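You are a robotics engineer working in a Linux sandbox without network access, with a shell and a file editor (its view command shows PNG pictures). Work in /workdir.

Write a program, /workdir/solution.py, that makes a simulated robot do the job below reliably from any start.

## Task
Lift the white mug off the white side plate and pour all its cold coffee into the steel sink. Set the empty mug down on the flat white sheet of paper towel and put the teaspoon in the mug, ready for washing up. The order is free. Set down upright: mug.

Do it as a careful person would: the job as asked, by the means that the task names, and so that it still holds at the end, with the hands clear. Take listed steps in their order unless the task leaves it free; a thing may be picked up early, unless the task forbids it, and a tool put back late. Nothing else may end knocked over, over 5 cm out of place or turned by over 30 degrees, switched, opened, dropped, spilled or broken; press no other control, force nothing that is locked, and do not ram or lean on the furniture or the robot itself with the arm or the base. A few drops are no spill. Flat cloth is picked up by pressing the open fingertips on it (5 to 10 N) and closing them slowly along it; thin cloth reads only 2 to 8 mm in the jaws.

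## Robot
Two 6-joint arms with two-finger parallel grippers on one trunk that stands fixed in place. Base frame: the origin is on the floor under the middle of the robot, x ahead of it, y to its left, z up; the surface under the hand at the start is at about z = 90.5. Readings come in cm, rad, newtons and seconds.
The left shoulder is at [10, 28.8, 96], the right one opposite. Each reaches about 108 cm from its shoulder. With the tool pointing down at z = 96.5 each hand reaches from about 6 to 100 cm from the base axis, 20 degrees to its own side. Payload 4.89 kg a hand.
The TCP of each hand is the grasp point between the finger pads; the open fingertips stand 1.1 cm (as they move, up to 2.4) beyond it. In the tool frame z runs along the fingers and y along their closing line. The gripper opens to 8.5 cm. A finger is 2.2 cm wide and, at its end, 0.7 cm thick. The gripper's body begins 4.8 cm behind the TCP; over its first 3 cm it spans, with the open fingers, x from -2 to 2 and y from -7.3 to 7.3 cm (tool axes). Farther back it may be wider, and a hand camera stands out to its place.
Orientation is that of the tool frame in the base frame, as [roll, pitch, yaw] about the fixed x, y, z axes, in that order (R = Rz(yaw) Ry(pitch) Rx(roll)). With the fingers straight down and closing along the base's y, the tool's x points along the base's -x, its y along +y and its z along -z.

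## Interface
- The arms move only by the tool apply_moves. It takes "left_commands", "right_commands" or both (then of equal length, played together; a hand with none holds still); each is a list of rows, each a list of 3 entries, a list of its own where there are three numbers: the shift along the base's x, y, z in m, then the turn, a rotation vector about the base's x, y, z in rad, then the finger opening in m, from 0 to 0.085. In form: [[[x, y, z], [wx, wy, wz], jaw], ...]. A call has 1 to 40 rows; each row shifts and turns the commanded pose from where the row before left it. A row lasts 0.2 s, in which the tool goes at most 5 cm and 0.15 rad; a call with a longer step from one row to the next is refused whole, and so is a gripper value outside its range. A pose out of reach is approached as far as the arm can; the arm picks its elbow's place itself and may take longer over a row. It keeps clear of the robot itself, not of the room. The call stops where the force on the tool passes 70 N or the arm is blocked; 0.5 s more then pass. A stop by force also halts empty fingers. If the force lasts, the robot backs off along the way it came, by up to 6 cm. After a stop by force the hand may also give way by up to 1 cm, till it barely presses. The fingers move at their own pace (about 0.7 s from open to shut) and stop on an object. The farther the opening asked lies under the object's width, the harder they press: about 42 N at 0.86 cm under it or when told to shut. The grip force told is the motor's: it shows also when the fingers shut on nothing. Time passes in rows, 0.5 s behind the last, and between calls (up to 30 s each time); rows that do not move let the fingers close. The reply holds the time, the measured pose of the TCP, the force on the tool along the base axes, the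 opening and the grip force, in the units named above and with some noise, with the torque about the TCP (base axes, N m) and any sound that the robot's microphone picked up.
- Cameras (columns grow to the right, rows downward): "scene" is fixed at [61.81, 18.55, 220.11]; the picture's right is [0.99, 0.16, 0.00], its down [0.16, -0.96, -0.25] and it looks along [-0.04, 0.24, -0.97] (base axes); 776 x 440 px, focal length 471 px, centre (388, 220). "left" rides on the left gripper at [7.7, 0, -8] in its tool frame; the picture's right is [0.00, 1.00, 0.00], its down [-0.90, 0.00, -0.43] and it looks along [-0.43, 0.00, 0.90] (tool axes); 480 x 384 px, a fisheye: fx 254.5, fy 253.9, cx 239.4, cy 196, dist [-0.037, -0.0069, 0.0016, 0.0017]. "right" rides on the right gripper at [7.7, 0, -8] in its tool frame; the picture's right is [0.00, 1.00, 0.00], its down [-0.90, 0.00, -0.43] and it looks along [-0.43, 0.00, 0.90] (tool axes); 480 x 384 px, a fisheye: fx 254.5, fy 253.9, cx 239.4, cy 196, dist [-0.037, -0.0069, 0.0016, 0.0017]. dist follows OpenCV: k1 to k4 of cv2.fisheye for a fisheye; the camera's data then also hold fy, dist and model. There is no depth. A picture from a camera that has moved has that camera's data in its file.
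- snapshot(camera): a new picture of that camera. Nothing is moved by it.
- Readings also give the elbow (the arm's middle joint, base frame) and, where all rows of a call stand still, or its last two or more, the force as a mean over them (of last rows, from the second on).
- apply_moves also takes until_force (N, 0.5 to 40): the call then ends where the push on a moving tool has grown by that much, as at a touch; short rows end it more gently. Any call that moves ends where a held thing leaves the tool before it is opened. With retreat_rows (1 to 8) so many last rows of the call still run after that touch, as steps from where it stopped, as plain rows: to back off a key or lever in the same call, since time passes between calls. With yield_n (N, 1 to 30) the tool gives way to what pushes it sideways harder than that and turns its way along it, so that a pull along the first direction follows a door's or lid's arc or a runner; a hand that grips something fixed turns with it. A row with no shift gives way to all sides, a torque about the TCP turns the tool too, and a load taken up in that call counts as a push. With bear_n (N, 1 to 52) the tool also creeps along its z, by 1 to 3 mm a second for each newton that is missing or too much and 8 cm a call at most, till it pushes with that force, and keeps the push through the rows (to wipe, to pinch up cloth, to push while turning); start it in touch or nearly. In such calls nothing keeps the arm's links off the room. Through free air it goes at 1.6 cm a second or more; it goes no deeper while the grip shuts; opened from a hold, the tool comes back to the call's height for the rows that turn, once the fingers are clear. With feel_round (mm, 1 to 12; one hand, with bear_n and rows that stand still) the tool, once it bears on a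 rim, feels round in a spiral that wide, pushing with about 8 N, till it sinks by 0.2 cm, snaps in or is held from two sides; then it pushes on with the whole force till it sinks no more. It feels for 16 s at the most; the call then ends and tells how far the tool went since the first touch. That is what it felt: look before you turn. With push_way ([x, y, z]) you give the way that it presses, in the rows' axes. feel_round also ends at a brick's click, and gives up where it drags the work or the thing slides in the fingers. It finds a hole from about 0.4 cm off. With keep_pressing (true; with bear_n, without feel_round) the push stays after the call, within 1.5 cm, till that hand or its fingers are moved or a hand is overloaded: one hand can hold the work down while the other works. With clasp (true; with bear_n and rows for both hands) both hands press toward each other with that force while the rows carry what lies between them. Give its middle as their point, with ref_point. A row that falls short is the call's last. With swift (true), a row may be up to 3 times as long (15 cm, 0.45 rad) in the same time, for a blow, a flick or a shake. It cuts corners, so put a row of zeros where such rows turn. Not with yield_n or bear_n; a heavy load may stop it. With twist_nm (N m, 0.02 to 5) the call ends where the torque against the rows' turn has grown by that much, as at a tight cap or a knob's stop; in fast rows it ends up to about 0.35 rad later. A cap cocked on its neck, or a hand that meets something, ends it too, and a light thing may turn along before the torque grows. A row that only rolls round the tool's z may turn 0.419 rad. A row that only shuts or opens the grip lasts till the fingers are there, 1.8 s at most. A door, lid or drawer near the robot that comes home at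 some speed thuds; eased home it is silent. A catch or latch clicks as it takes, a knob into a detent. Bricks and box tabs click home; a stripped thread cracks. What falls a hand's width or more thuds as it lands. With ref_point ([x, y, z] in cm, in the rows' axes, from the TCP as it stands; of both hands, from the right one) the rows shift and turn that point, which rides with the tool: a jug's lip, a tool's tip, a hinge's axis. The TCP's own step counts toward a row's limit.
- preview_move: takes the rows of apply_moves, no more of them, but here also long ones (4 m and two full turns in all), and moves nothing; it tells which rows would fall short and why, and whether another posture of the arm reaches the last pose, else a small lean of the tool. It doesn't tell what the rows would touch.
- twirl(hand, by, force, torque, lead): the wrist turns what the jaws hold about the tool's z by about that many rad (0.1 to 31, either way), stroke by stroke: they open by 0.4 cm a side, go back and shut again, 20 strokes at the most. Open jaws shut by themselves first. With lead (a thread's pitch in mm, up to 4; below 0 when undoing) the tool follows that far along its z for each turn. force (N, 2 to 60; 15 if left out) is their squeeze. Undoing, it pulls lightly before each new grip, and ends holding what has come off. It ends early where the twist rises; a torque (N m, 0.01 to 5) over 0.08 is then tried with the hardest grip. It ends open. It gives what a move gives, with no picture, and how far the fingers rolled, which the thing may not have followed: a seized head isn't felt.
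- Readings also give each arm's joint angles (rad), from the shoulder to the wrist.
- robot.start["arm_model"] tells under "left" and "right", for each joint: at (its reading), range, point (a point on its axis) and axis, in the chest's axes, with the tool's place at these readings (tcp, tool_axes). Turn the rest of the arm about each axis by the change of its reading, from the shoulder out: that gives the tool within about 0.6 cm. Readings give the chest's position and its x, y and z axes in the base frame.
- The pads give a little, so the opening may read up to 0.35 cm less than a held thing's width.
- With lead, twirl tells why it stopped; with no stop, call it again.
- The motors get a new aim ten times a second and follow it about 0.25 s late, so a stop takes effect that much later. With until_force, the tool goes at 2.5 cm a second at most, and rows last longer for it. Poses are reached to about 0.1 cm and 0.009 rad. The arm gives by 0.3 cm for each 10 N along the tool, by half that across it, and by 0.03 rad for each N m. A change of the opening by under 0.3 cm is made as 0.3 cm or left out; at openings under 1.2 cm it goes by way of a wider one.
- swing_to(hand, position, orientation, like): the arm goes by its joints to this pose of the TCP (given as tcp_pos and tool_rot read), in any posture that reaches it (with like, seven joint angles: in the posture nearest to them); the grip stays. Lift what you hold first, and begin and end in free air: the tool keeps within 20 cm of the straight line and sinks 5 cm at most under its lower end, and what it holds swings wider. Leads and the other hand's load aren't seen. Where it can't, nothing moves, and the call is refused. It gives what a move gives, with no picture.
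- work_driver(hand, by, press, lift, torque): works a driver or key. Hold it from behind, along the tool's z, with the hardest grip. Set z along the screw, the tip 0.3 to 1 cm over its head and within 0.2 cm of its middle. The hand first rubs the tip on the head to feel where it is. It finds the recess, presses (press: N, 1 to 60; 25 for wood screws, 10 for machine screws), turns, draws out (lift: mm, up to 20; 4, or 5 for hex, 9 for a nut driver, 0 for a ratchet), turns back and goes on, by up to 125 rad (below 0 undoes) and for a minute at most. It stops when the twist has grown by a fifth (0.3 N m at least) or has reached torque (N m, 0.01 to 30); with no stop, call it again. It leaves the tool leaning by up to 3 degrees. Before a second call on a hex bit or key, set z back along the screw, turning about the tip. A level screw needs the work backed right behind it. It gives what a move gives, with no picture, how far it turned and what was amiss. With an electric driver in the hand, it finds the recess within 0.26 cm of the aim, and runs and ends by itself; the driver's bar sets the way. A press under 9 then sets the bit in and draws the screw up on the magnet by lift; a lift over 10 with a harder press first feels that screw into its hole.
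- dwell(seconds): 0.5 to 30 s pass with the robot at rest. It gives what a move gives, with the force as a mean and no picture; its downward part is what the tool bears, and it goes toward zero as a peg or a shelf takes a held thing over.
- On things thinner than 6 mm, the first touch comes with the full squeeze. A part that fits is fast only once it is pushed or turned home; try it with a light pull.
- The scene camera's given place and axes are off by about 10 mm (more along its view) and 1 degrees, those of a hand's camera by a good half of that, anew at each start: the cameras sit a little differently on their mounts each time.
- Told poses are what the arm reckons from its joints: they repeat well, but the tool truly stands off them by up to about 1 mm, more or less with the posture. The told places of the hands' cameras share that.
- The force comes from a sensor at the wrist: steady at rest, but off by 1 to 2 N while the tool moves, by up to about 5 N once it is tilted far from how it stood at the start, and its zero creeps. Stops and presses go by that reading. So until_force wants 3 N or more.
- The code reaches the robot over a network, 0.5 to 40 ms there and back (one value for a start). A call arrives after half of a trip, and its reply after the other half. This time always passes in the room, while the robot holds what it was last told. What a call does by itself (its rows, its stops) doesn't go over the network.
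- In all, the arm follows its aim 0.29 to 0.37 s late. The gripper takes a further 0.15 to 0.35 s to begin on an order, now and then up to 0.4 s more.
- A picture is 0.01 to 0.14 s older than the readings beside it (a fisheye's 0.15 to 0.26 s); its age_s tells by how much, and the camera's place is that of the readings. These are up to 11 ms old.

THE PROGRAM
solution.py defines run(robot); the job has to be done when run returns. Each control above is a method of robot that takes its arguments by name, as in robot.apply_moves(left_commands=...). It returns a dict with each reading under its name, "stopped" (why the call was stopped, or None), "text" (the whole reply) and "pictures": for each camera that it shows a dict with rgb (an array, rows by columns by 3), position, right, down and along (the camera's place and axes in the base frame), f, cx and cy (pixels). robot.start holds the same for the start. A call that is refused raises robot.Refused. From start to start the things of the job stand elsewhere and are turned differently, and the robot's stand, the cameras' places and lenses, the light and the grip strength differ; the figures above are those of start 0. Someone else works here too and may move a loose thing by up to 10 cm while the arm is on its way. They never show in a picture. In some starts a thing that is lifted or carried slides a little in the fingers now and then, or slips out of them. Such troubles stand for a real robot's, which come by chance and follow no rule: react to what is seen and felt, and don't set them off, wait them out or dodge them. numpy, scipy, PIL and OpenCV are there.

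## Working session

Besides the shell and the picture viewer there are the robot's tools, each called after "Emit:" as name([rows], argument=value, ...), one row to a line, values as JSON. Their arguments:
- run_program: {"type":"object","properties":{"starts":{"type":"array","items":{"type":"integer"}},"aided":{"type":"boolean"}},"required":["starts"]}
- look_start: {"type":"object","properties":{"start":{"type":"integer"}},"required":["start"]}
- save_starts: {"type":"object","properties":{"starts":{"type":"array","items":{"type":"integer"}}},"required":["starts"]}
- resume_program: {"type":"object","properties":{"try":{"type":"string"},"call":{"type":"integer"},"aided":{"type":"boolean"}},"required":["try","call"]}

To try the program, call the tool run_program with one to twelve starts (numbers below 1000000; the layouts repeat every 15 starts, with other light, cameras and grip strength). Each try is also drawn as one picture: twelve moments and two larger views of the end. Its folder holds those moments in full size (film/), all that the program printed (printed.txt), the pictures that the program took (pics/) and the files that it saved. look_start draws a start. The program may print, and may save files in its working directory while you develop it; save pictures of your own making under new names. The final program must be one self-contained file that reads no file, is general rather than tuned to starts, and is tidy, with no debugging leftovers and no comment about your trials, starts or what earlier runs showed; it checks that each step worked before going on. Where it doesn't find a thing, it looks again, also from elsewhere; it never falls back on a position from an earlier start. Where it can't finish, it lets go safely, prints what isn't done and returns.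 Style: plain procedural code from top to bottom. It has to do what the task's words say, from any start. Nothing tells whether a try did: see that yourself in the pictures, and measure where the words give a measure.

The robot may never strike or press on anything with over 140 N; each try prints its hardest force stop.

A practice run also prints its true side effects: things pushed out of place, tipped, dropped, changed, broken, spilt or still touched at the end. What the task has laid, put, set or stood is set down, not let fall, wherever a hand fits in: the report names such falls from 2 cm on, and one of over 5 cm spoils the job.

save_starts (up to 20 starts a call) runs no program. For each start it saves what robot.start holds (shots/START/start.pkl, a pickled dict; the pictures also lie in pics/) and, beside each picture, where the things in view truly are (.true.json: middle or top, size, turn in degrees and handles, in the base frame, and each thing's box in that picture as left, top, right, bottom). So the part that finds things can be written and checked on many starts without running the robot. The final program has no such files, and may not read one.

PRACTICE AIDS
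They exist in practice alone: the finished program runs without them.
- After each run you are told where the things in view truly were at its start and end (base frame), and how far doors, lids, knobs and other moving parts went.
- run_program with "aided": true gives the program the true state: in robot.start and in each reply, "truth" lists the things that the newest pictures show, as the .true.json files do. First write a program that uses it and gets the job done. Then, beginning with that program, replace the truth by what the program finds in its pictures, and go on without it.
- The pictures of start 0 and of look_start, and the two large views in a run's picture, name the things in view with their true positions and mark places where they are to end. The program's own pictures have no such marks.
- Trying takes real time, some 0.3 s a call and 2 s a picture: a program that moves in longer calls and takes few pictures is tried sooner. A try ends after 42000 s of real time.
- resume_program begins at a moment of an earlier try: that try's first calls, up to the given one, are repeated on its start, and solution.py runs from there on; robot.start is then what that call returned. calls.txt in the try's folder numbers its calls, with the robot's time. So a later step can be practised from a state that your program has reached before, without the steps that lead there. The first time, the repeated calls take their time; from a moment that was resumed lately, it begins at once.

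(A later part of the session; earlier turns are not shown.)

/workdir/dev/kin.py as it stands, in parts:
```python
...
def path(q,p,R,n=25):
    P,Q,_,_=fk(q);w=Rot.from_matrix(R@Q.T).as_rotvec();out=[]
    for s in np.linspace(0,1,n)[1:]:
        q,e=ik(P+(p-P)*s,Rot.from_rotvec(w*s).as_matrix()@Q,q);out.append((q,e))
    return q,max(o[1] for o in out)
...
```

Emit:
run_program(starts=[70,71,72,73,74,75,76,77,78,79])

```text
start 70: the program ran to its end; ended at 180 s after 92 calls; force stops 0; side effects: none; picture: runs/031_start70/film.png
truly, at the start (base frame, cm): mug middle [85.7, 19.2, 96.4], turned -135.0 degrees; kitchen sink middle [45.3, 82.1, 70.8], turned -45.0 degrees; paper towel middle [70.7, 38.9, 90.5], its own corners [[68.8, 52.2, 90.5], [57.4, 37.0, 90.5], [72.6, 25.6, 90.5], [84.0, 40.8, 90.5]], 100% lying open; teaspoon middle [67.5, 26.3, 91.2], turned -78.0 degrees
truly, at the end (base frame, cm): mug middle [74.5, 38.9, 95.8], turned -68.0 degrees; kitchen sink middle [45.3, 82.1, 70.8], turned -45.0 degrees; paper towel middle [70.7, 38.9, 90.5], its own corners [[68.8, 52.2, 90.5], [57.4, 37.0, 90.5], [72.6, 25.6, 90.5], [84.0, 40.8, 90.5]], 100% lying open; teaspoon middle [75.4, 40.7, 97.6], turned 173.0 degrees; paper towel roll middle [92.1, 59.6, 105.7], turned -135.0 degrees; paper towel stand middle [92.1, 59.6, 108.8], turned -135.0 degrees; mug middle [98.9, 39.7, 95.8], turned -45.0 degrees; side plate middle [87.0, 20.5, 91.5], turned -135.0 degrees; tumbler middle [79.2, 63.7, 96.3], turned -135.0 degrees; sweetener box middle [108.9, 31.1, 94.0], turned -105.0 degrees
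truly, parts that move: kitchen sink faucet lever turns from 0 (shut) to 28 (open) degrees: -0 at the start, -0 to -0 on the way, -0 at the end
Done: the mug stands empty on the paper towel, with the teaspoon in it.

start 71: the program ran to its end; ended at 170 s after 87 calls; force stops 0; side effects: none; picture: runs/031_start71/film.png
truly, at the start (base frame, cm): mug middle [85.7, 19.2, 96.4], turned -135.0 degrees; kitchen sink middle [45.3, 82.1, 70.8], turned -45.0 degrees; paper towel middle [70.7, 38.9, 90.5], its own corners [[68.8, 52.2, 90.5], [57.4, 37.0, 90.5], [72.6, 25.6, 90.5], [84.0, 40.8, 90.5]], 100% lying open; teaspoon middle [55.5, 28.2, 91.2], turned 167.0 degrees; copier copy key middle [41.0, -48.1, 110.2], slid to -0.0 (shut 0.0, open 0.2); copier scan key middle [37.8, -51.3, 110.2], slid to -0.0 (shut 0.0, open 0.2); copier clean key middle [40.2, -47.3, 107.0], slid to -0.0 (shut 0.0, open 0.2); copier stop key middle [37.0, -50.5, 107.0], slid to -0.0 (shut 0.0, open 0.2); copier lid middle [61.5, -56.5, 116.4], turned to -0.0 degrees (shut 0.0, open 43.0); copier ink door middle [30.9, -57.6, 100.9], turned to 0.0 degrees (shut 0.0, open 105.0); copier middle [57.2, -58.6, 101.9], turned -135.0 degrees; ink cartridge middle [35.7, -62.6, 100.3], turned -135.0 degrees; copier paper drawer middle [53.5, -54.9, 93.3], slid to 0.0 (shut 0.0, open 28.0); paper stack middle [56.6, -58.0, 92.9], turned -135.0 degrees
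truly, at the end (base frame, cm): mug middle [71.4, 37.4, 95.8], turned -69.0 degrees; kitchen sink middle [45.3, 82.1, 70.8], turned -45.0 degrees; paper towel middle [70.7, 38.9, 90.5], its own corners [[68.8, 52.2, 90.5], [57.4, 37.0, 90.5], [72.6, 25.6, 90.5], [84.0, 40.8, 90.5]], 100% lying open; teaspoon middle [72.2, 39.1, 97.5], turned -179.0 degrees; copier copy key middle [41.0, -48.1, 110.2], slid to -0.0 (shut 0.0, open 0.2); copier scan key middle [37.8, -51.3, 110.2], slid to -0.0 (shut 0.0, open 0.2); copier clean key middle [40.2, -47.3, 107.0], slid to -0.0 (shut 0.0, open 0.2); copier stop key middle [37.0, -50.5, 107.0], slid to -0.0 (shut 0.0, open 0.2); copier lid middle [61.5, -56.5, 116.4], turned to -0.0 degrees (shut 0.0, open 43.0); copier ink door middle [30.9, -57.6, 100.9], turned to 0.0 degrees (shut 0.0, open 105.0); copier middle [57.2, -58.6, 101.9], turned -135.0 degrees; ink cartridge middle [35.7, -62.6, 100.3], turned -135.0 degrees; paper towel roll middle [92.1, 59.5, 105.7], turned -135.0 degrees; copier paper drawer middle [53.5, -54.9, 93.3], slid to 0.0 (shut 0.0, open 28.0); paper towel stand middle [92.1, 59.5, 108.8], turned -135.0 degrees; side plate middle [87.0, 20.5, 91.5], turned -135.0 degrees
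truly, parts that move: copier copy key slides from 0 (shut) to 2 (open) mm: -0 at the start, -0 to -0 on the way, -0 at the end; copier scan key slides from 0 (shut) to 2 (open) mm: -0 at the start, -0 to -0 on the way, -0 at the end; copier clean key slides from 0 (shut) to 2 (open) mm: -0 at the start, -0 to -0 on the way, -0 at the end; copier stop key slides from 0 (shut) to 2 (open) mm: -0 at the start, -0 to -0 on the way, -0 at the end; copier lid turns from 0 (shut) to 43 (open) degrees: -0 at the start, -0 to -0 on the way, -0 at the end; copier ink door turns from 0 (shut) to 105 (open) degrees: 0 at the start, 0 to 0 on the way, 0 at the end; copier paper drawer slides from 0 (shut) to 280 (open) mm: 0 at the start, 0 to 0 on the way, 0 at the end
Done: the mug stands empty on the paper towel, with the teaspoon in it.

start 72: the program ran to its end; ended at 177 s after 87 calls; force stops 0; side effects: none; picture: runs/031_start72/film.png
truly, at the start (base frame, cm): mug middle [85.7, 19.2, 96.4], turned -135.0 degrees; kitchen sink middle [45.3, 82.1, 70.8], turned -45.0 degrees; paper towel middle [70.7, 38.9, 90.5], its own corners [[68.8, 52.2, 90.5], [57.4, 37.0, 90.5], [72.6, 25.6, 90.5], [84.0, 40.8, 90.5]], 100% lying open; teaspoon middle [55.9, 38.9, 91.2], turned 40.0 degrees; copier copy key middle [41.0, -48.1, 110.2], slid to -0.0 (shut 0.0, open 0.2); copier scan key middle [37.9, -51.3, 110.2], slid to -0.0 (shut 0.0, open 0.2); copier clean key middle [40.2, -47.3, 107.0], slid to -0.0 (shut 0.0, open 0.2); copier stop key middle [37.0, -50.5, 107.0], slid to -0.0 (shut 0.0, open 0.2); copier lid middle [61.5, -56.4, 116.4], turned to -0.0 degrees (shut 0.0, open 43.0); copier ink door middle [30.9, -57.6, 100.9], turned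 to 0.0 degrees (shut 0.0, open 105.0); copier middle [57.2, -58.6, 101.9], turned -135.0 degrees; ink cartridge middle [35.7, -62.6, 100.3], turned -135.0 degrees; copier paper drawer middle [53.5, -54.9, 93.3], slid to 0.0 (shut 0.0, open 28.0); paper stack middle [56.6, -58.0, 92.9], turned -135.0 degrees
truly, at the end (base frame, cm): mug middle [71.4, 37.2, 95.8], turned -68.0 degrees; kitchen sink middle [45.3, 82.1, 70.8], turned -45.0 degrees; paper towel middle [70.7, 38.9, 90.5], its own corners [[68.8, 52.2, 90.5], [57.4, 37.0, 90.5], [72.6, 25.6, 90.5], [84.0, 40.8, 90.5]], 100% lying open; teaspoon middle [72.2, 38.9, 97.5], turned -179.0 degrees; copier copy key middle [41.0, -48.1, 110.2], slid to -0.0 (shut 0.0, open 0.2); copier scan key middle [37.9, -51.3, 110.2], slid to -0.0 (shut 0.0, open 0.2); copier clean key middle [40.2, -47.3, 107.0], slid to -0.0 (shut 0.0, open 0.2); copier stop key middle [37.0, -50.5, 107.0], slid to -0.0 (shut 0.0, open 0.2); copier lid middle [61.5, -56.4, 116.4], turned to -0.0 degrees (shut 0.0, open 43.0); copier ink door middle [30.9, -57.6, 100.9], turned to 0.0 degrees (shut 0.0, open 105.0); copier middle [57.2, -58.6, 101.9], turned -135.0 degrees; ink cartridge middle [35.7, -62.6, 100.3], turned -135.0 degrees; copier paper drawer middle [53.5, -54.9, 93.3], slid to 0.0 (shut 0.0, open 28.0); paper towel roll middle [92.1, 59.6, 105.7], turned -135.0 degrees; side plate middle [87.0, 20.5, 91.5], turned -135.0 degrees; paper towel stand middle [92.1, 59.6, 108.8], turned -135.0 degrees
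truly, parts that move: copier copy key slides from 0 (shut) to 2 (open) mm: -0 at the start, -0 to -0 on the way, -0 at the end; copier scan key slides from 0 (shut) to 2 (open) mm: -0 at the start, -0 to -0 on the way, -0 at the end; copier clean key slides from 0 (shut) to 2 (open) mm: -0 at the start, -0 to -0 on the way, -0 at the end; copier stop key slides from 0 (shut) to 2 (open) mm: -0 at the start, -0 to -0 on the way, -0 at the end; copier lid turns from 0 (shut) to 43 (open) degrees: -0 at the start, -0 to -0 on the way, -0 at the end; copier ink door turns from 0 (shut) to 105 (open) degrees: 0 at the start, 0 to 0 on the way, 0 at the end; copier paper drawer slides from 0 (shut) to 280 (open) mm: 0 at the start, 0 to 0 on the way, 0 at the end
Done: the mug stands empty on the paper towel, with the teaspoon in it.

start 73: the program ran to its end; ended at 185 s after 90 calls; force stops 0; side effects: none; picture: runs/031_start73/film.png
truly, at the start (base frame, cm): mug middle [85.7, 19.2, 96.4], turned -135.0 degrees; kitchen sink middle [45.3, 82.1, 70.8], turned -45.0 degrees; paper towel middle [70.7, 38.9, 90.5], its own corners [[68.8, 52.2, 90.5], [57.4, 37.0, 90.5], [72.6, 25.6, 90.5], [84.0, 40.8, 90.5]], 100% lying open; teaspoon middle [50.3, 34.9, 91.2], turned -38.0 degrees; copier copy key middle [41.0, -48.1, 110.2], slid to -0.0 (shut 0.0, open 0.2); copier scan key middle [37.9, -51.3, 110.2], slid to -0.0 (shut 0.0, open 0.2); copier clean key middle [40.2, -47.3, 107.0], slid to -0.0 (shut 0.0, open 0.2); copier stop key middle [37.0, -50.5, 107.0], slid to -0.0 (shut 0.0, open 0.2); copier lid middle [61.5, -56.4, 116.4], turned to -0.0 degrees (shut 0.0, open 43.0); copier ink door middle [30.9, -57.6, 100.9], turned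 to 0.0 degrees (shut 0.0, open 105.0); copier middle [57.2, -58.6, 101.9], turned -135.0 degrees; ink cartridge middle [35.7, -62.6, 100.3], turned -135.0 degrees; copier paper drawer middle [53.5, -54.9, 93.3], slid to 0.0 (shut 0.0, open 28.0); paper stack middle [56.6, -58.0, 92.9], turned -135.0 degrees
truly, at the end (base frame, cm): mug middle [71.2, 37.6, 95.8], turned -70.0 degrees; kitchen sink middle [45.3, 82.1, 70.8], turned -45.0 degrees; paper towel middle [70.7, 38.9, 90.5], its own corners [[68.8, 52.2, 90.5], [57.4, 37.0, 90.5], [72.6, 25.6, 90.5], [84.0, 40.8, 90.5]], 100% lying open; teaspoon middle [72.2, 39.3, 97.6], turned -179.0 degrees; copier copy key middle [41.0, -48.1, 110.2], slid to -0.0 (shut 0.0, open 0.2); copier scan key middle [37.9, -51.3, 110.2], slid to -0.0 (shut 0.0, open 0.2); copier clean key middle [40.2, -47.3, 107.0], slid to -0.0 (shut 0.0, open 0.2); copier stop key middle [37.0, -50.5, 107.0], slid to -0.0 (shut 0.0, open 0.2); copier lid middle [61.5, -56.4, 116.4], turned to -0.0 degrees (shut 0.0, open 43.0); copier ink door middle [30.9, -57.6, 100.9], turned to 0.0 degrees (shut 0.0, open 105.0); copier middle [57.2, -58.6, 101.9], turned -135.0 degrees; paper towel roll middle [92.1, 59.6, 105.7], turned -135.0 degrees; ink cartridge middle [35.7, -62.6, 100.3], turned -135.0 degrees; paper towel stand middle [92.1, 59.6, 108.8], turned -135.0 degrees; side plate middle [87.0, 20.5, 91.5], turned -135.0 degrees; mug middle [98.9, 39.7, 95.8], turned -45.0 degrees
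truly, parts that move: copier copy key slides from 0 (shut) to 2 (open) mm: -0 at the start, -0 to -0 on the way, -0 at the end; copier scan key slides from 0 (shut) to 2 (open) mm: -0 at the start, -0 to -0 on the way, -0 at the end; copier clean key slides from 0 (shut) to 2 (open) mm: -0 at the start, -0 to -0 on the way, -0 at the end; copier stop key slides from 0 (shut) to 2 (open) mm: -0 at the start, -0 to -0 on the way, -0 at the end; copier lid turns from 0 (shut) to 43 (open) degrees: -0 at the start, -0 to -0 on the way, -0 at the end; copier ink door turns from 0 (shut) to 105 (open) degrees: 0 at the start, 0 to 0 on the way, 0 at the end; copier paper drawer slides from 0 (shut) to 280 (open) mm: 0 at the start, 0 to 0 on the way, 0 at the end; kitchen sink faucet lever turns from 0 (shut) to 28 (open) degrees: -0 at the start, -0 to -0 on the way, -0 at the end
Done: the mug stands empty on the paper towel, with the teaspoon in it.

start 74: the program ran to its end; ended at 188 s after 93 calls; force stops 0; side effects: none; picture: runs/031_start74/film.png
truly, at the start (base frame, cm): mug middle [89.2, 15.7, 96.4], turned -135.0 degrees; kitchen sink middle [48.9, 78.6, 70.8], turned -45.0 degrees; paper towel middle [74.2, 35.4, 90.5], its own corners [[72.4, 48.7, 90.5], [60.9, 33.5, 90.5], [76.1, 22.1, 90.5], [87.5, 37.2, 90.5]], 100% lying open; teaspoon middle [61.7, 25.6, 91.2], turned -6.0 degrees; copier copy key middle [44.6, -51.6, 110.2], slid to -0.0 (shut 0.0, open 0.2); copier scan key middle [41.4, -54.8, 110.2], slid to -0.0 (shut 0.0, open 0.2); copier clean key middle [43.7, -50.8, 107.0], slid to -0.0 (shut 0.0, open 0.2); copier stop key middle [40.6, -54.0, 107.0], slid to -0.0 (shut 0.0, open 0.2); copier lid middle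 [65.0, -60.0, 116.4], turned to -0.0 degrees (shut 0.0, open 43.0); copier ink door middle [34.4, -61.1, 100.9], turned to 0.0 degrees (shut 0.0, open 105.0); ink cartridge middle [39.2, -66.1, 100.3], turned -135.0 degrees; copier middle [60.7, -62.1, 101.9], turned -135.0 degrees; copier paper drawer middle [57.1, -58.5, 93.3], slid to 0.0 (shut 0.0, open 28.0); paper stack middle [60.1, -61.5, 92.9], turned -135.0 degrees
truly, at the end (base frame, cm): mug middle [74.7, 34.1, 95.8], turned -70.0 degrees; kitchen sink middle [48.9, 78.6, 70.8], turned -45.0 degrees; paper towel middle [74.3, 35.3, 90.5], its own corners [[72.3, 48.5, 90.5], [61.0, 33.3, 90.5], [76.2, 22.0, 90.5], [87.6, 37.2, 90.5]], 100% lying open; teaspoon middle [75.9, 35.9, 97.7], turned 180.0 degrees; copier copy key middle [44.6, -51.6, 110.2], slid to -0.0 (shut 0.0, open 0.2); copier scan key middle [41.4, -54.8, 110.2], slid to -0.0 (shut 0.0, open 0.2); copier clean key middle [43.7, -50.8, 107.0], slid to -0.0 (shut 0.0, open 0.2); copier stop key middle [40.6, -54.0, 107.0], slid to -0.0 (shut 0.0, open 0.2); copier lid middle [65.0, -60.0, 116.4], turned to -0.0 degrees (shut 0.0, open 43.0); copier ink door middle [34.4, -61.1, 100.9], turned to 0.0 degrees (shut 0.0, open 105.0); ink cartridge middle [39.2, -66.1, 100.3], turned -135.0 degrees; copier middle [60.7, -62.1, 101.9], turned -135.0 degrees; paper towel roll middle [95.6, 56.0, 105.7], turned -135.0 degrees; paper towel stand middle [95.6, 56.0, 108.8], turned -135.0 degrees; side plate middle [90.5, 17.0, 91.5], turned -135.0 degrees; mug middle [102.4, 36.2, 95.8], turned -45.0 degrees
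truly, parts that move: copier copy key slides from 0 (shut) to 2 (open) mm: -0 at the start, -0 to -0 on the way, -0 at the end; copier scan key slides from 0 (shut) to 2 (open) mm: -0 at the start, -0 to -0 on the way, -0 at the end; copier clean key slides from 0 (shut) to 2 (open) mm: -0 at the start, -0 to -0 on the way, -0 at the end; copier stop key slides from 0 (shut) to 2 (open) mm: -0 at the start, -0 to -0 on the way, -0 at the end; copier lid turns from 0 (shut) to 43 (open) degrees: -0 at the start, -0 to -0 on the way, -0 at the end; copier ink door turns from 0 (shut) to 105 (open) degrees: 0 at the start, 0 to 0 on the way, 0 at the end; copier paper drawer slides from 0 (shut) to 280 (open) mm: 0 at the start, 0 to 0 on the way, 0 at the end; kitchen sink faucet lever turns from 0 (shut) to 28 (open) degrees: -0 at the start, -0 to -0 on the way, -0 at the end
Done: the mug stands empty on the paper towel, with the teaspoon in it.

start 75: the program ran to its end; ended at 193 s after 90 calls; force stops 0; side effects: none; picture: runs/031_start75/film.png
truly, at the start (base frame, cm): mug middle [85.7, 19.2, 96.4], turned -135.0 degrees; kitchen sink middle [45.3, 82.1, 70.8], turned -45.0 degrees; paper towel middle [70.7, 38.9, 90.5], its own corners [[68.8, 52.2, 90.5], [57.4, 37.0, 90.5], [72.6, 25.6, 90.5], [84.0, 40.8, 90.5]], 100% lying open; teaspoon middle [50.8, 40.7, 91.2], turned 11.0 degrees; copier copy key middle [41.0, -48.1, 110.2], slid to -0.0 (shut 0.0, open 0.2); copier scan key middle [37.9, -51.3, 110.2], slid to -0.0 (shut 0.0, open 0.2); copier clean key middle [40.2, -47.3, 107.0], slid to -0.0 (shut 0.0, open 0.2); copier stop key middle [37.0, -50.5, 107.0], slid to -0.0 (shut 0.0, open 0.2); copier lid middle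 [61.5, -56.4, 116.4], turned to -0.0 degrees (shut 0.0, open 43.0); copier ink door middle [30.9, -57.6, 100.9], turned to 0.0 degrees (shut 0.0, open 105.0); copier middle [57.2, -58.6, 101.9], turned -135.0 degrees; ink cartridge middle [35.7, -62.6, 100.3], turned -135.0 degrees; copier paper drawer middle [53.5, -54.9, 93.3], slid to 0.0 (shut 0.0, open 28.0); paper stack middle [56.6, -58.0, 92.9], turned -135.0 degrees
truly, at the end (base frame, cm): mug middle [71.3, 37.4, 95.8], turned -68.0 degrees; kitchen sink middle [45.3, 82.1, 70.8], turned -45.0 degrees; paper towel middle [70.7, 38.9, 90.5], its own corners [[68.8, 52.2, 90.5], [57.4, 37.0, 90.5], [72.6, 25.6, 90.5], [84.0, 40.8, 90.5]], 100% lying open; teaspoon middle [72.1, 39.2, 97.5], turned 178.0 degrees; copier copy key middle [41.0, -48.1, 110.2], slid to -0.0 (shut 0.0, open 0.2); copier scan key middle [37.9, -51.3, 110.2], slid to -0.0 (shut 0.0, open 0.2); copier clean key middle [40.2, -47.3, 107.0], slid to -0.0 (shut 0.0, open 0.2); copier stop key middle [37.0, -50.5, 107.0], slid to -0.0 (shut 0.0, open 0.2); copier lid middle [61.5, -56.4, 116.4], turned to -0.0 degrees (shut 0.0, open 43.0); copier ink door middle [30.9, -57.6, 100.9], turned to 0.0 degrees (shut 0.0, open 105.0); copier middle [57.2, -58.6, 101.9], turned -135.0 degrees; ink cartridge middle [35.7, -62.6, 100.3], turned -135.0 degrees; copier paper drawer middle [53.5, -54.9, 93.3], slid to 0.0 (shut 0.0, open 28.0); paper towel roll middle [92.1, 59.6, 105.7], turned -135.0 degrees; paper towel stand middle [92.1, 59.6, 108.8], turned -135.0 degrees; side plate middle [87.0, 20.5, 91.5], turned -135.0 degrees
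truly, parts that move: copier copy key slides from 0 (shut) to 2 (open) mm: -0 at the start, -0 to -0 on the way, -0 at the end; copier scan key slides from 0 (shut) to 2 (open) mm: -0 at the start, -0 to -0 on the way, -0 at the end; copier clean key slides from 0 (shut) to 2 (open) mm: -0 at the start, -0 to -0 on the way, -0 at the end; copier stop key slides from 0 (shut) to 2 (open) mm: -0 at the start, -0 to -0 on the way, -0 at the end; copier lid turns from 0 (shut) to 43 (open) degrees: -0 at the start, -0 to -0 on the way, -0 at the end; copier ink door turns from 0 (shut) to 105 (open) degrees: 0 at the start, 0 to 0 on the way, 0 at the end; copier paper drawer slides from 0 (shut) to 280 (open) mm: 0 at the start, 0 to 0 on the way, 0 at the end; kitchen sink faucet lever turns from 0 (shut) to 28 (open) degrees: -0 at the start, -0 to -0 on the way, -0 at the end
Done: the mug stands empty on the paper towel, with the teaspoon in it.

start 76: the program ran to its end; ended at 232 s after 117 calls; force stops 0; side effects: none; picture: runs/031_start76/film.png
truly, at the start (base frame, cm): mug middle [85.7, 19.2, 96.4], turned -135.0 degrees; kitchen sink middle [45.3, 82.1, 70.8], turned -45.0 degrees; paper towel middle [70.7, 38.9, 90.5], its own corners [[68.8, 52.2, 90.5], [57.4, 37.0, 90.5], [72.6, 25.6, 90.5], [84.0, 40.8, 90.5]], 100% lying open; teaspoon middle [63.4, 27.9, 91.2], turned -34.0 degrees; copier copy key middle [41.0, -48.1, 110.2], slid to -0.0 (shut 0.0, open 0.2); copier scan key middle [37.9, -51.3, 110.2], slid to -0.0 (shut 0.0, open 0.2); copier clean key middle [40.2, -47.3, 107.0], slid to -0.0 (shut 0.0, open 0.2); copier stop key middle [37.0, -50.5, 107.0], slid to -0.0 (shut 0.0, open 0.2); copier lid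 middle [61.5, -56.4, 116.4], turned to -0.0 degrees (shut 0.0, open 43.0); copier ink door middle [30.9, -57.6, 100.9], turned to 0.0 degrees (shut 0.0, open 105.0); copier middle [57.2, -58.6, 101.9], turned -135.0 degrees; ink cartridge middle [35.7, -62.6, 100.3], turned -135.0 degrees; copier paper drawer middle [53.5, -54.9, 93.3], slid to 0.0 (shut 0.0, open 28.0); paper stack middle [56.6, -58.0, 92.9], turned -135.0 degrees
truly, at the end (base frame, cm): mug middle [70.9, 38.5, 95.8], turned -69.0 degrees; kitchen sink middle [45.3, 82.1, 70.8], turned -45.0 degrees; paper towel middle [70.7, 38.8, 90.5], its own corners [[68.7, 52.1, 90.5], [57.4, 36.7, 90.5], [72.8, 25.5, 90.5], [84.0, 40.8, 90.5]], 100% lying open; teaspoon middle [71.7, 40.2, 97.6], turned -174.0 degrees; copier copy key middle [41.0, -48.1, 110.2], slid to -0.0 (shut 0.0, open 0.2); copier scan key middle [37.9, -51.3, 110.2], slid to -0.0 (shut 0.0, open 0.2); copier clean key middle [40.2, -47.3, 107.0], slid to -0.0 (shut 0.0, open 0.2); copier stop key middle [37.0, -50.5, 107.0], slid to -0.0 (shut 0.0, open 0.2); copier lid middle [61.5, -56.4, 116.4], turned to -0.0 degrees (shut 0.0, open 43.0); copier ink door middle [30.9, -57.6, 100.9], turned to 0.0 degrees (shut 0.0, open 105.0); copier middle [57.2, -58.6, 101.9], turned -135.0 degrees; ink cartridge middle [35.7, -62.6, 100.3], turned -135.0 degrees; paper towel roll middle [92.1, 59.6, 105.7], turned -135.0 degrees; paper towel stand middle [92.1, 59.6, 108.8], turned -135.0 degrees; side plate middle [87.0, 20.5, 91.5], turned -135.0 degrees; mug middle [98.9, 39.7, 95.8], turned -45.0 degrees
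truly, parts that move: copier copy key slides from 0 (shut) to 2 (open) mm: -0 at the start, -0 to -0 on the way, -0 at the end; copier scan key slides from 0 (shut) to 2 (open) mm: -0 at the start, -0 to -0 on the way, -0 at the end; copier clean key slides from 0 (shut) to 2 (open) mm: -0 at the start, -0 to -0 on the way, -0 at the end; copier stop key slides from 0 (shut) to 2 (open) mm: -0 at the start, -0 to -0 on the way, -0 at the end; copier lid turns from 0 (shut) to 43 (open) degrees: -0 at the start, -0 to -0 on the way, -0 at the end; copier ink door turns from 0 (shut) to 105 (open) degrees: 0 at the start, 0 to 0 on the way, 0 at the end; copier paper drawer slides from 0 (shut) to 280 (open) mm: 0 at the start, 0 to 0 on the way, 0 at the end
Done: the mug stands empty on the paper towel, with the teaspoon in it.

start 77: the program ran to its end; ended at 177 s after 89 calls; force stops 0; side effects: none; picture: runs/031_start77/film.png
truly, at the start (base frame, cm): mug middle [82.1, 22.7, 96.4], turned -135.0 degrees; kitchen sink middle [41.8, 85.6, 70.8], turned -45.0 degrees; paper towel middle [67.2, 42.4, 90.5], its own corners [[65.3, 55.7, 90.5], [53.9, 40.6, 90.5], [69.0, 29.1, 90.5], [80.5, 44.3, 90.5]], 100% lying open; teaspoon middle [52.3, 42.6, 91.2], turned 21.0 degrees; copier copy key middle [37.5, -44.6, 110.2], slid to -0.0 (shut 0.0, open 0.2); copier scan key middle [34.3, -47.7, 110.2], slid to -0.0 (shut 0.0, open 0.2); copier lid middle [58.0, -52.9, 116.4], turned to -0.0 degrees (shut 0.0, open 43.0); copier clean key middle [36.7, -43.7, 107.0], slid to -0.0 (shut 0.0, open 0.2); copier stop key middle [33.5, -46.9, 107.0], slid to -0.0 (shut 0.0, open 0.2); copier middle [53.6, -55.0, 101.9], turned -135.0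 degrees; copier ink door middle [27.3, -54.1, 100.9], turned to 0.0 degrees (shut 0.0, open 105.0); ink cartridge middle [32.2, -59.0, 100.3], turned -135.0 degrees; copier paper drawer middle [50.0, -51.4, 93.3], slid to 0.0 (shut 0.0, open 28.0); paper stack middle [53.0, -54.4, 92.9], turned -135.0 degrees
truly, at the end (base frame, cm): mug middle [68.9, 41.1, 95.8], turned -70.0 degrees; kitchen sink middle [41.8, 85.6, 70.8], turned -45.0 degrees; paper towel middle [67.2, 42.4, 90.5], its own corners [[65.3, 55.7, 90.5], [53.9, 40.6, 90.5], [69.0, 29.1, 90.5], [80.5, 44.3, 90.5]], 100% lying open; teaspoon middle [70.4, 42.9, 97.8], turned -179.0 degrees; copier copy key middle [37.5, -44.6, 110.2], slid to -0.0 (shut 0.0, open 0.2); copier scan key middle [34.3, -47.7, 110.2], slid to -0.0 (shut 0.0, open 0.2); copier lid middle [58.0, -52.9, 116.4], turned to -0.0 degrees (shut 0.0, open 43.0); copier clean key middle [36.7, -43.7, 107.0], slid to -0.0 (shut 0.0, open 0.2); copier stop key middle [33.5, -46.9, 107.0], slid to -0.0 (shut 0.0, open 0.2); copier middle [53.6, -55.0, 101.9], turned -135.0 degrees; paper towel roll middle [88.5, 63.1, 105.7], turned -135.0 degrees; copier ink door middle [27.3, -54.1, 100.9], turned to 0.0 degrees (shut 0.0, open 105.0); ink cartridge middle [32.2, -59.0, 100.3], turned -135.0 degrees; paper towel stand middle [88.5, 63.1, 108.8], turned -135.0 degrees; side plate middle [83.4, 24.0, 91.5], turned -135.0 degrees; mug middle [95.4, 43.2, 95.8], turned -45.0 degrees
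truly, parts that move: copier copy key slides from 0 (shut) to 2 (open) mm: -0 at the start, -0 to -0 on the way, -0 at the end; copier scan key slides from 0 (shut) to 2 (open) mm: -0 at the start, -0 to -0 on the way, -0 at the end; copier lid turns from 0 (shut) to 43 (open) degrees: -0 at the start, -0 to -0 on the way, -0 at the end; copier clean key slides from 0 (shut) to 2 (open) mm: -0 at the start, -0 to -0 on the way, -0 at the end; copier stop key slides from 0 (shut) to 2 (open) mm: -0 at the start, -0 to -0 on the way, -0 at the end; copier ink door turns from 0 (shut) to 105 (open) degrees: 0 at the start, 0 to 0 on the way, 0 at the end; copier paper drawer slides from 0 (shut) to 280 (open) mm: 0 at the start, 0 to 0 on the way, 0 at the end; kitchen sink faucet lever turns from 0 (shut) to 28 (open) degrees: -0 at the start, -0 to -0 on the way, -0 at the end
Done: the mug stands empty on the paper towel, with the teaspoon in it.

start 78: the program ran to its end; ended at 173 s after 90 calls; force stops 0; side effects: none; picture: runs/031_start78/film.png
truly, at the start (base frame, cm): mug middle [85.7, 19.2, 96.4], turned -135.0 degrees; kitchen sink middle [45.3, 82.1, 70.8], turned -45.0 degrees; paper towel middle [70.7, 38.9, 90.5], its own corners [[68.8, 52.2, 90.5], [57.4, 37.0, 90.5], [72.6, 25.6, 90.5], [84.0, 40.8, 90.5]], 100% lying open; teaspoon middle [56.4, 42.7, 91.2], turned 154.0 degrees; copier copy key middle [41.0, -48.1, 110.2], slid to -0.0 (shut 0.0, open 0.2); copier scan key middle [37.8, -51.3, 110.2], slid to -0.0 (shut 0.0, open 0.2); copier clean key middle [40.2, -47.3, 107.0], slid to -0.0 (shut 0.0, open 0.2); copier stop key middle [37.0, -50.5, 107.0], slid to -0.0 (shut 0.0, open 0.2); copier lid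 middle [61.5, -56.5, 116.4], turned to -0.0 degrees (shut 0.0, open 43.0); copier ink door middle [30.9, -57.6, 100.9], turned to 0.0 degrees (shut 0.0, open 105.0); copier middle [57.2, -58.6, 101.9], turned -135.0 degrees; ink cartridge middle [35.7, -62.6, 100.3], turned -135.0 degrees; copier paper drawer middle [53.5, -54.9, 93.3], slid to 0.0 (shut 0.0, open 28.0); paper stack middle [56.6, -58.0, 92.9], turned -135.0 degrees
truly, at the end (base frame, cm): mug middle [75.3, 37.1, 95.8], turned -69.0 degrees; kitchen sink middle [45.3, 82.1, 70.8], turned -45.0 degrees; paper towel middle [70.7, 38.9, 90.5], its own corners [[68.8, 52.2, 90.5], [57.4, 37.0, 90.5], [72.6, 25.6, 90.5], [84.0, 40.8, 90.5]], 100% lying open; teaspoon middle [76.1, 38.9, 97.6], turned 179.0 degrees; copier copy key middle [41.0, -48.1, 110.2], slid to -0.0 (shut 0.0, open 0.2); copier scan key middle [37.8, -51.3, 110.2], slid to -0.0 (shut 0.0, open 0.2); copier clean key middle [40.2, -47.3, 107.0], slid to -0.0 (shut 0.0, open 0.2); copier stop key middle [37.0, -50.5, 107.0], slid to -0.0 (shut 0.0, open 0.2); copier lid middle [61.5, -56.5, 116.4], turned to -0.0 degrees (shut 0.0, open 43.0); copier ink door middle [30.9, -57.6, 100.9], turned to 0.0 degrees (shut 0.0, open 105.0); copier middle [57.2, -58.6, 101.9], turned -135.0 degrees; ink cartridge middle [35.7, -62.6, 100.3], turned -135.0 degrees; paper towel roll middle [92.1, 59.5, 105.7], turned -135.0 degrees; copier paper drawer middle [53.5, -54.9, 93.3], slid to 0.0 (shut 0.0, open 28.0); mug middle [98.9, 39.7, 95.8], turned -45.0 degrees; paper towel stand middle [92.1, 59.5, 108.8], turned -135.0 degrees
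truly, parts that move: copier copy key slides from 0 (shut) to 2 (open) mm: -0 at the start, -0 to -0 on the way, -0 at the end; copier scan key slides from 0 (shut) to 2 (open) mm: -0 at the start, -0 to -0 on the way, -0 at the end; copier clean key slides from 0 (shut) to 2 (open) mm: -0 at the start, -0 to -0 on the way, -0 at the end; copier stop key slides from 0 (shut) to 2 (open) mm: -0 at the start, -0 to -0 on the way, -0 at the end; copier lid turns from 0 (shut) to 43 (open) degrees: -0 at the start, -0 to -0 on the way, -0 at the end; copier ink door turns from 0 (shut) to 105 (open) degrees: 0 at the start, 0 to 0 on the way, 0 at the end; copier paper drawer slides from 0 (shut) to 280 (open) mm: 0 at the start, 0 to 0 on the way, 0 at the end; kitchen sink faucet lever turns from 0 (shut) to 28 (open) degrees: -0 at the start, -0 to -0 on the way, -0 at the end
Done: the mug stands empty on the paper towel, with the teaspoon in it.

start 79: the program ran to its end; ended at 176 s after 87 calls; force stops 0; side effects: none; picture: runs/031_start79/film.png
truly, at the start (base frame, cm): mug middle [89.2, 15.7, 96.4], turned -135.0 degrees; kitchen sink middle [48.9, 78.6, 70.8], turned -45.0 degrees; paper towel middle [74.2, 35.4, 90.5], its own corners [[72.4, 48.7, 90.5], [60.9, 33.5, 90.5], [76.1, 22.1, 90.5], [87.5, 37.2, 90.5]], 100% lying open; teaspoon middle [50.8, 32.1, 91.2], turned 152.0 degrees; copier copy key middle [44.6, -51.6, 110.2], slid to -0.0 (shut 0.0, open 0.2); copier scan key middle [41.4, -54.8, 110.2], slid to -0.0 (shut 0.0, open 0.2); copier clean key middle [43.8, -50.8, 107.0], slid to -0.0 (shut 0.0, open 0.2); copier stop key middle [40.6, -54.0, 107.0], slid to -0.0 (shut 0.0, open 0.2); copier lid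 middle [65.0, -60.0, 116.4], turned to -0.0 degrees (shut 0.0, open 43.0); copier ink door middle [34.4, -61.1, 100.9], turned to 0.0 degrees (shut 0.0, open 105.0); ink cartridge middle [39.3, -66.1, 100.3], turned -135.0 degrees; copier middle [60.7, -62.1, 101.9], turned -135.0 degrees; copier paper drawer middle [57.1, -58.5, 93.3], slid to 0.0 (shut 0.0, open 28.0); paper stack middle [60.1, -61.5, 92.9], turned -135.0 degrees
truly, at the end (base frame, cm): mug middle [74.8, 33.6, 95.8], turned -69.0 degrees; kitchen sink middle [48.9, 78.6, 70.8], turned -45.0 degrees; paper towel middle [74.2, 35.4, 90.5], its own corners [[72.4, 48.7, 90.5], [60.9, 33.5, 90.5], [76.1, 22.1, 90.5], [87.5, 37.2, 90.5]], 100% lying open; teaspoon middle [75.8, 35.3, 97.6], turned -179.0 degrees; copier copy key middle [44.6, -51.6, 110.2], slid to -0.0 (shut 0.0, open 0.2); copier scan key middle [41.4, -54.8, 110.2], slid to -0.0 (shut 0.0, open 0.2); copier clean key middle [43.8, -50.8, 107.0], slid to -0.0 (shut 0.0, open 0.2); copier stop key middle [40.6, -54.0, 107.0], slid to -0.0 (shut 0.0, open 0.2); copier lid middle [65.0, -60.0, 116.4], turned to -0.0 degrees (shut 0.0, open 43.0); copier ink door middle [34.4, -61.1, 100.9], turned to 0.0 degrees (shut 0.0, open 105.0); ink cartridge middle [39.3, -66.1, 100.3], turned -135.0 degrees; copier middle [60.7, -62.1, 101.9], turned -135.0 degrees; paper towel roll middle [95.6, 56.0, 105.7], turned -135.0 degrees; copier paper drawer middle [57.1, -58.5, 93.3], slid to 0.0 (shut 0.0, open 28.0); side plate middle [90.5, 17.0, 91.5], turned -135.0 degrees; paper towel stand middle [95.6, 56.0, 108.8], turned -135.0 degrees
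truly, parts that move: copier copy key slides from 0 (shut) to 2 (open) mm: -0 at the start, -0 to -0 on the way, -0 at the end; copier scan key slides from 0 (shut) to 2 (open) mm: -0 at the start, -0 to -0 on the way, -0 at the end; copier clean key slides from 0 (shut) to 2 (open) mm: -0 at the start, -0 to -0 on the way, -0 at the end; copier stop key slides from 0 (shut) to 2 (open) mm: -0 at the start, -0 to -0 on the way, -0 at the end; copier lid turns from 0 (shut) to 43 (open) degrees: -0 at the start, -0 to -0 on the way, -0 at the end; copier ink door turns from 0 (shut) to 105 (open) degrees: 0 at the start, 0 to 0 on the way, 0 at the end; copier paper drawer slides from 0 (shut) to 280 (open) mm: 0 at the start, 0 to 0 on the way, 0 at the end; kitchen sink faucet lever turns from 0 (shut) to 28 (open) degrees: -0 at the start, -0 to -0 on the way, -0 at the end
Done: the mug stands empty on the paper towel, with the teaspoon in it.
```

```bash
cd /workdir && python - <<'E'
import glob,cv2,numpy as np,os
t=[]
for r in sorted(glob.glob('/workdir/runs/031_start*')):
    a=cv2.imread(sorted(glob.glob(r+'/pics/*_left.png'))[-1])[106:298,144:336].copy()
    cv2.putText(a,r[-7:],(2,14),0,0.5,(0,0,255),1);t.append(a)
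top=np.vstack([np.hstack(t[:5]),np.hstack(t[5:])])
u=[]
for p in sorted(glob.glob('/workdir/runs/031_start76/pics/*_left.png'))[7:25]:
    a=cv2.resize(cv2.imread(p),(160,128),interpolation=cv2.INTER_AREA);cv2.putText(a,'76:'+os.path.basename(p)[:3],(2,14),0,0.45,(0,0,255),1);u.append(a)
cv2.imwrite('/workdir/dev/m0.png',np.vstack([top]+[np.hstack(u[i:i+6]) for i in (0,6,12)]))
E
md5sum solution.py; for r in 026 031; do for d in runs/${r}_start*; do echo -n "${d##*start}:$(ls $d/pics/*_left.png | wc -l) "; done; done
```

```text
5d3b36761afc1291de2bc18fb3027e50  solution.py
58:24 59:36 60:21 61:20 62:22 63:20 64:21 65:20 66:21 67:20 68:20 69:20 70:22 71:20 72:20 73:21 74:20 75:20 76:26 77:20 78:21 79:20 
```

View /workdir/dev/m0.png

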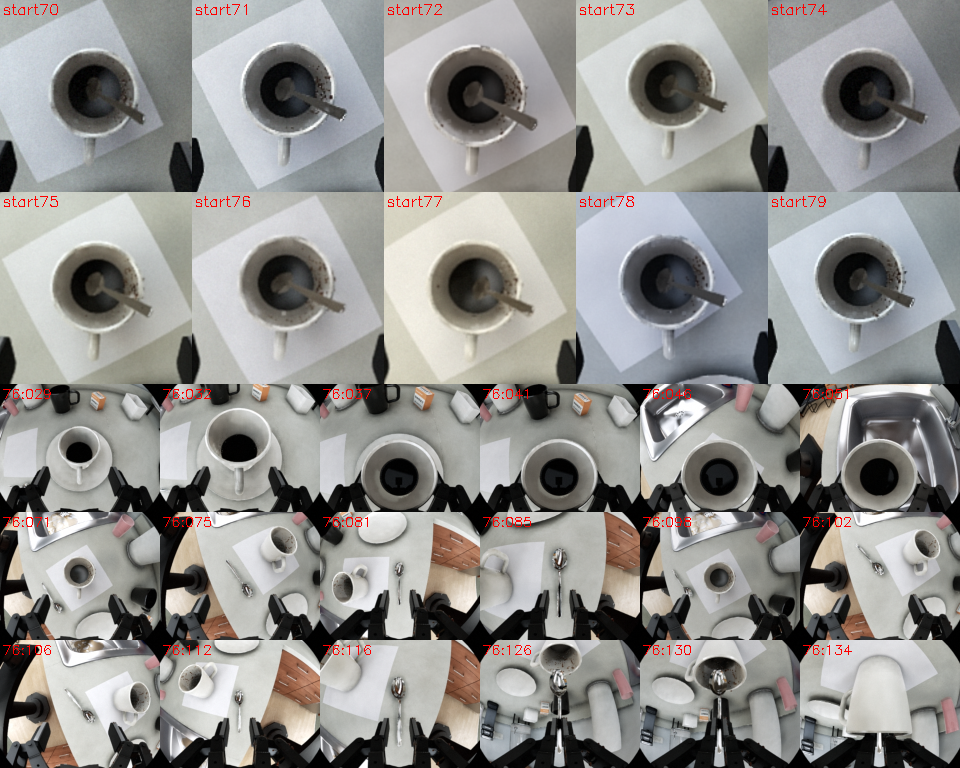

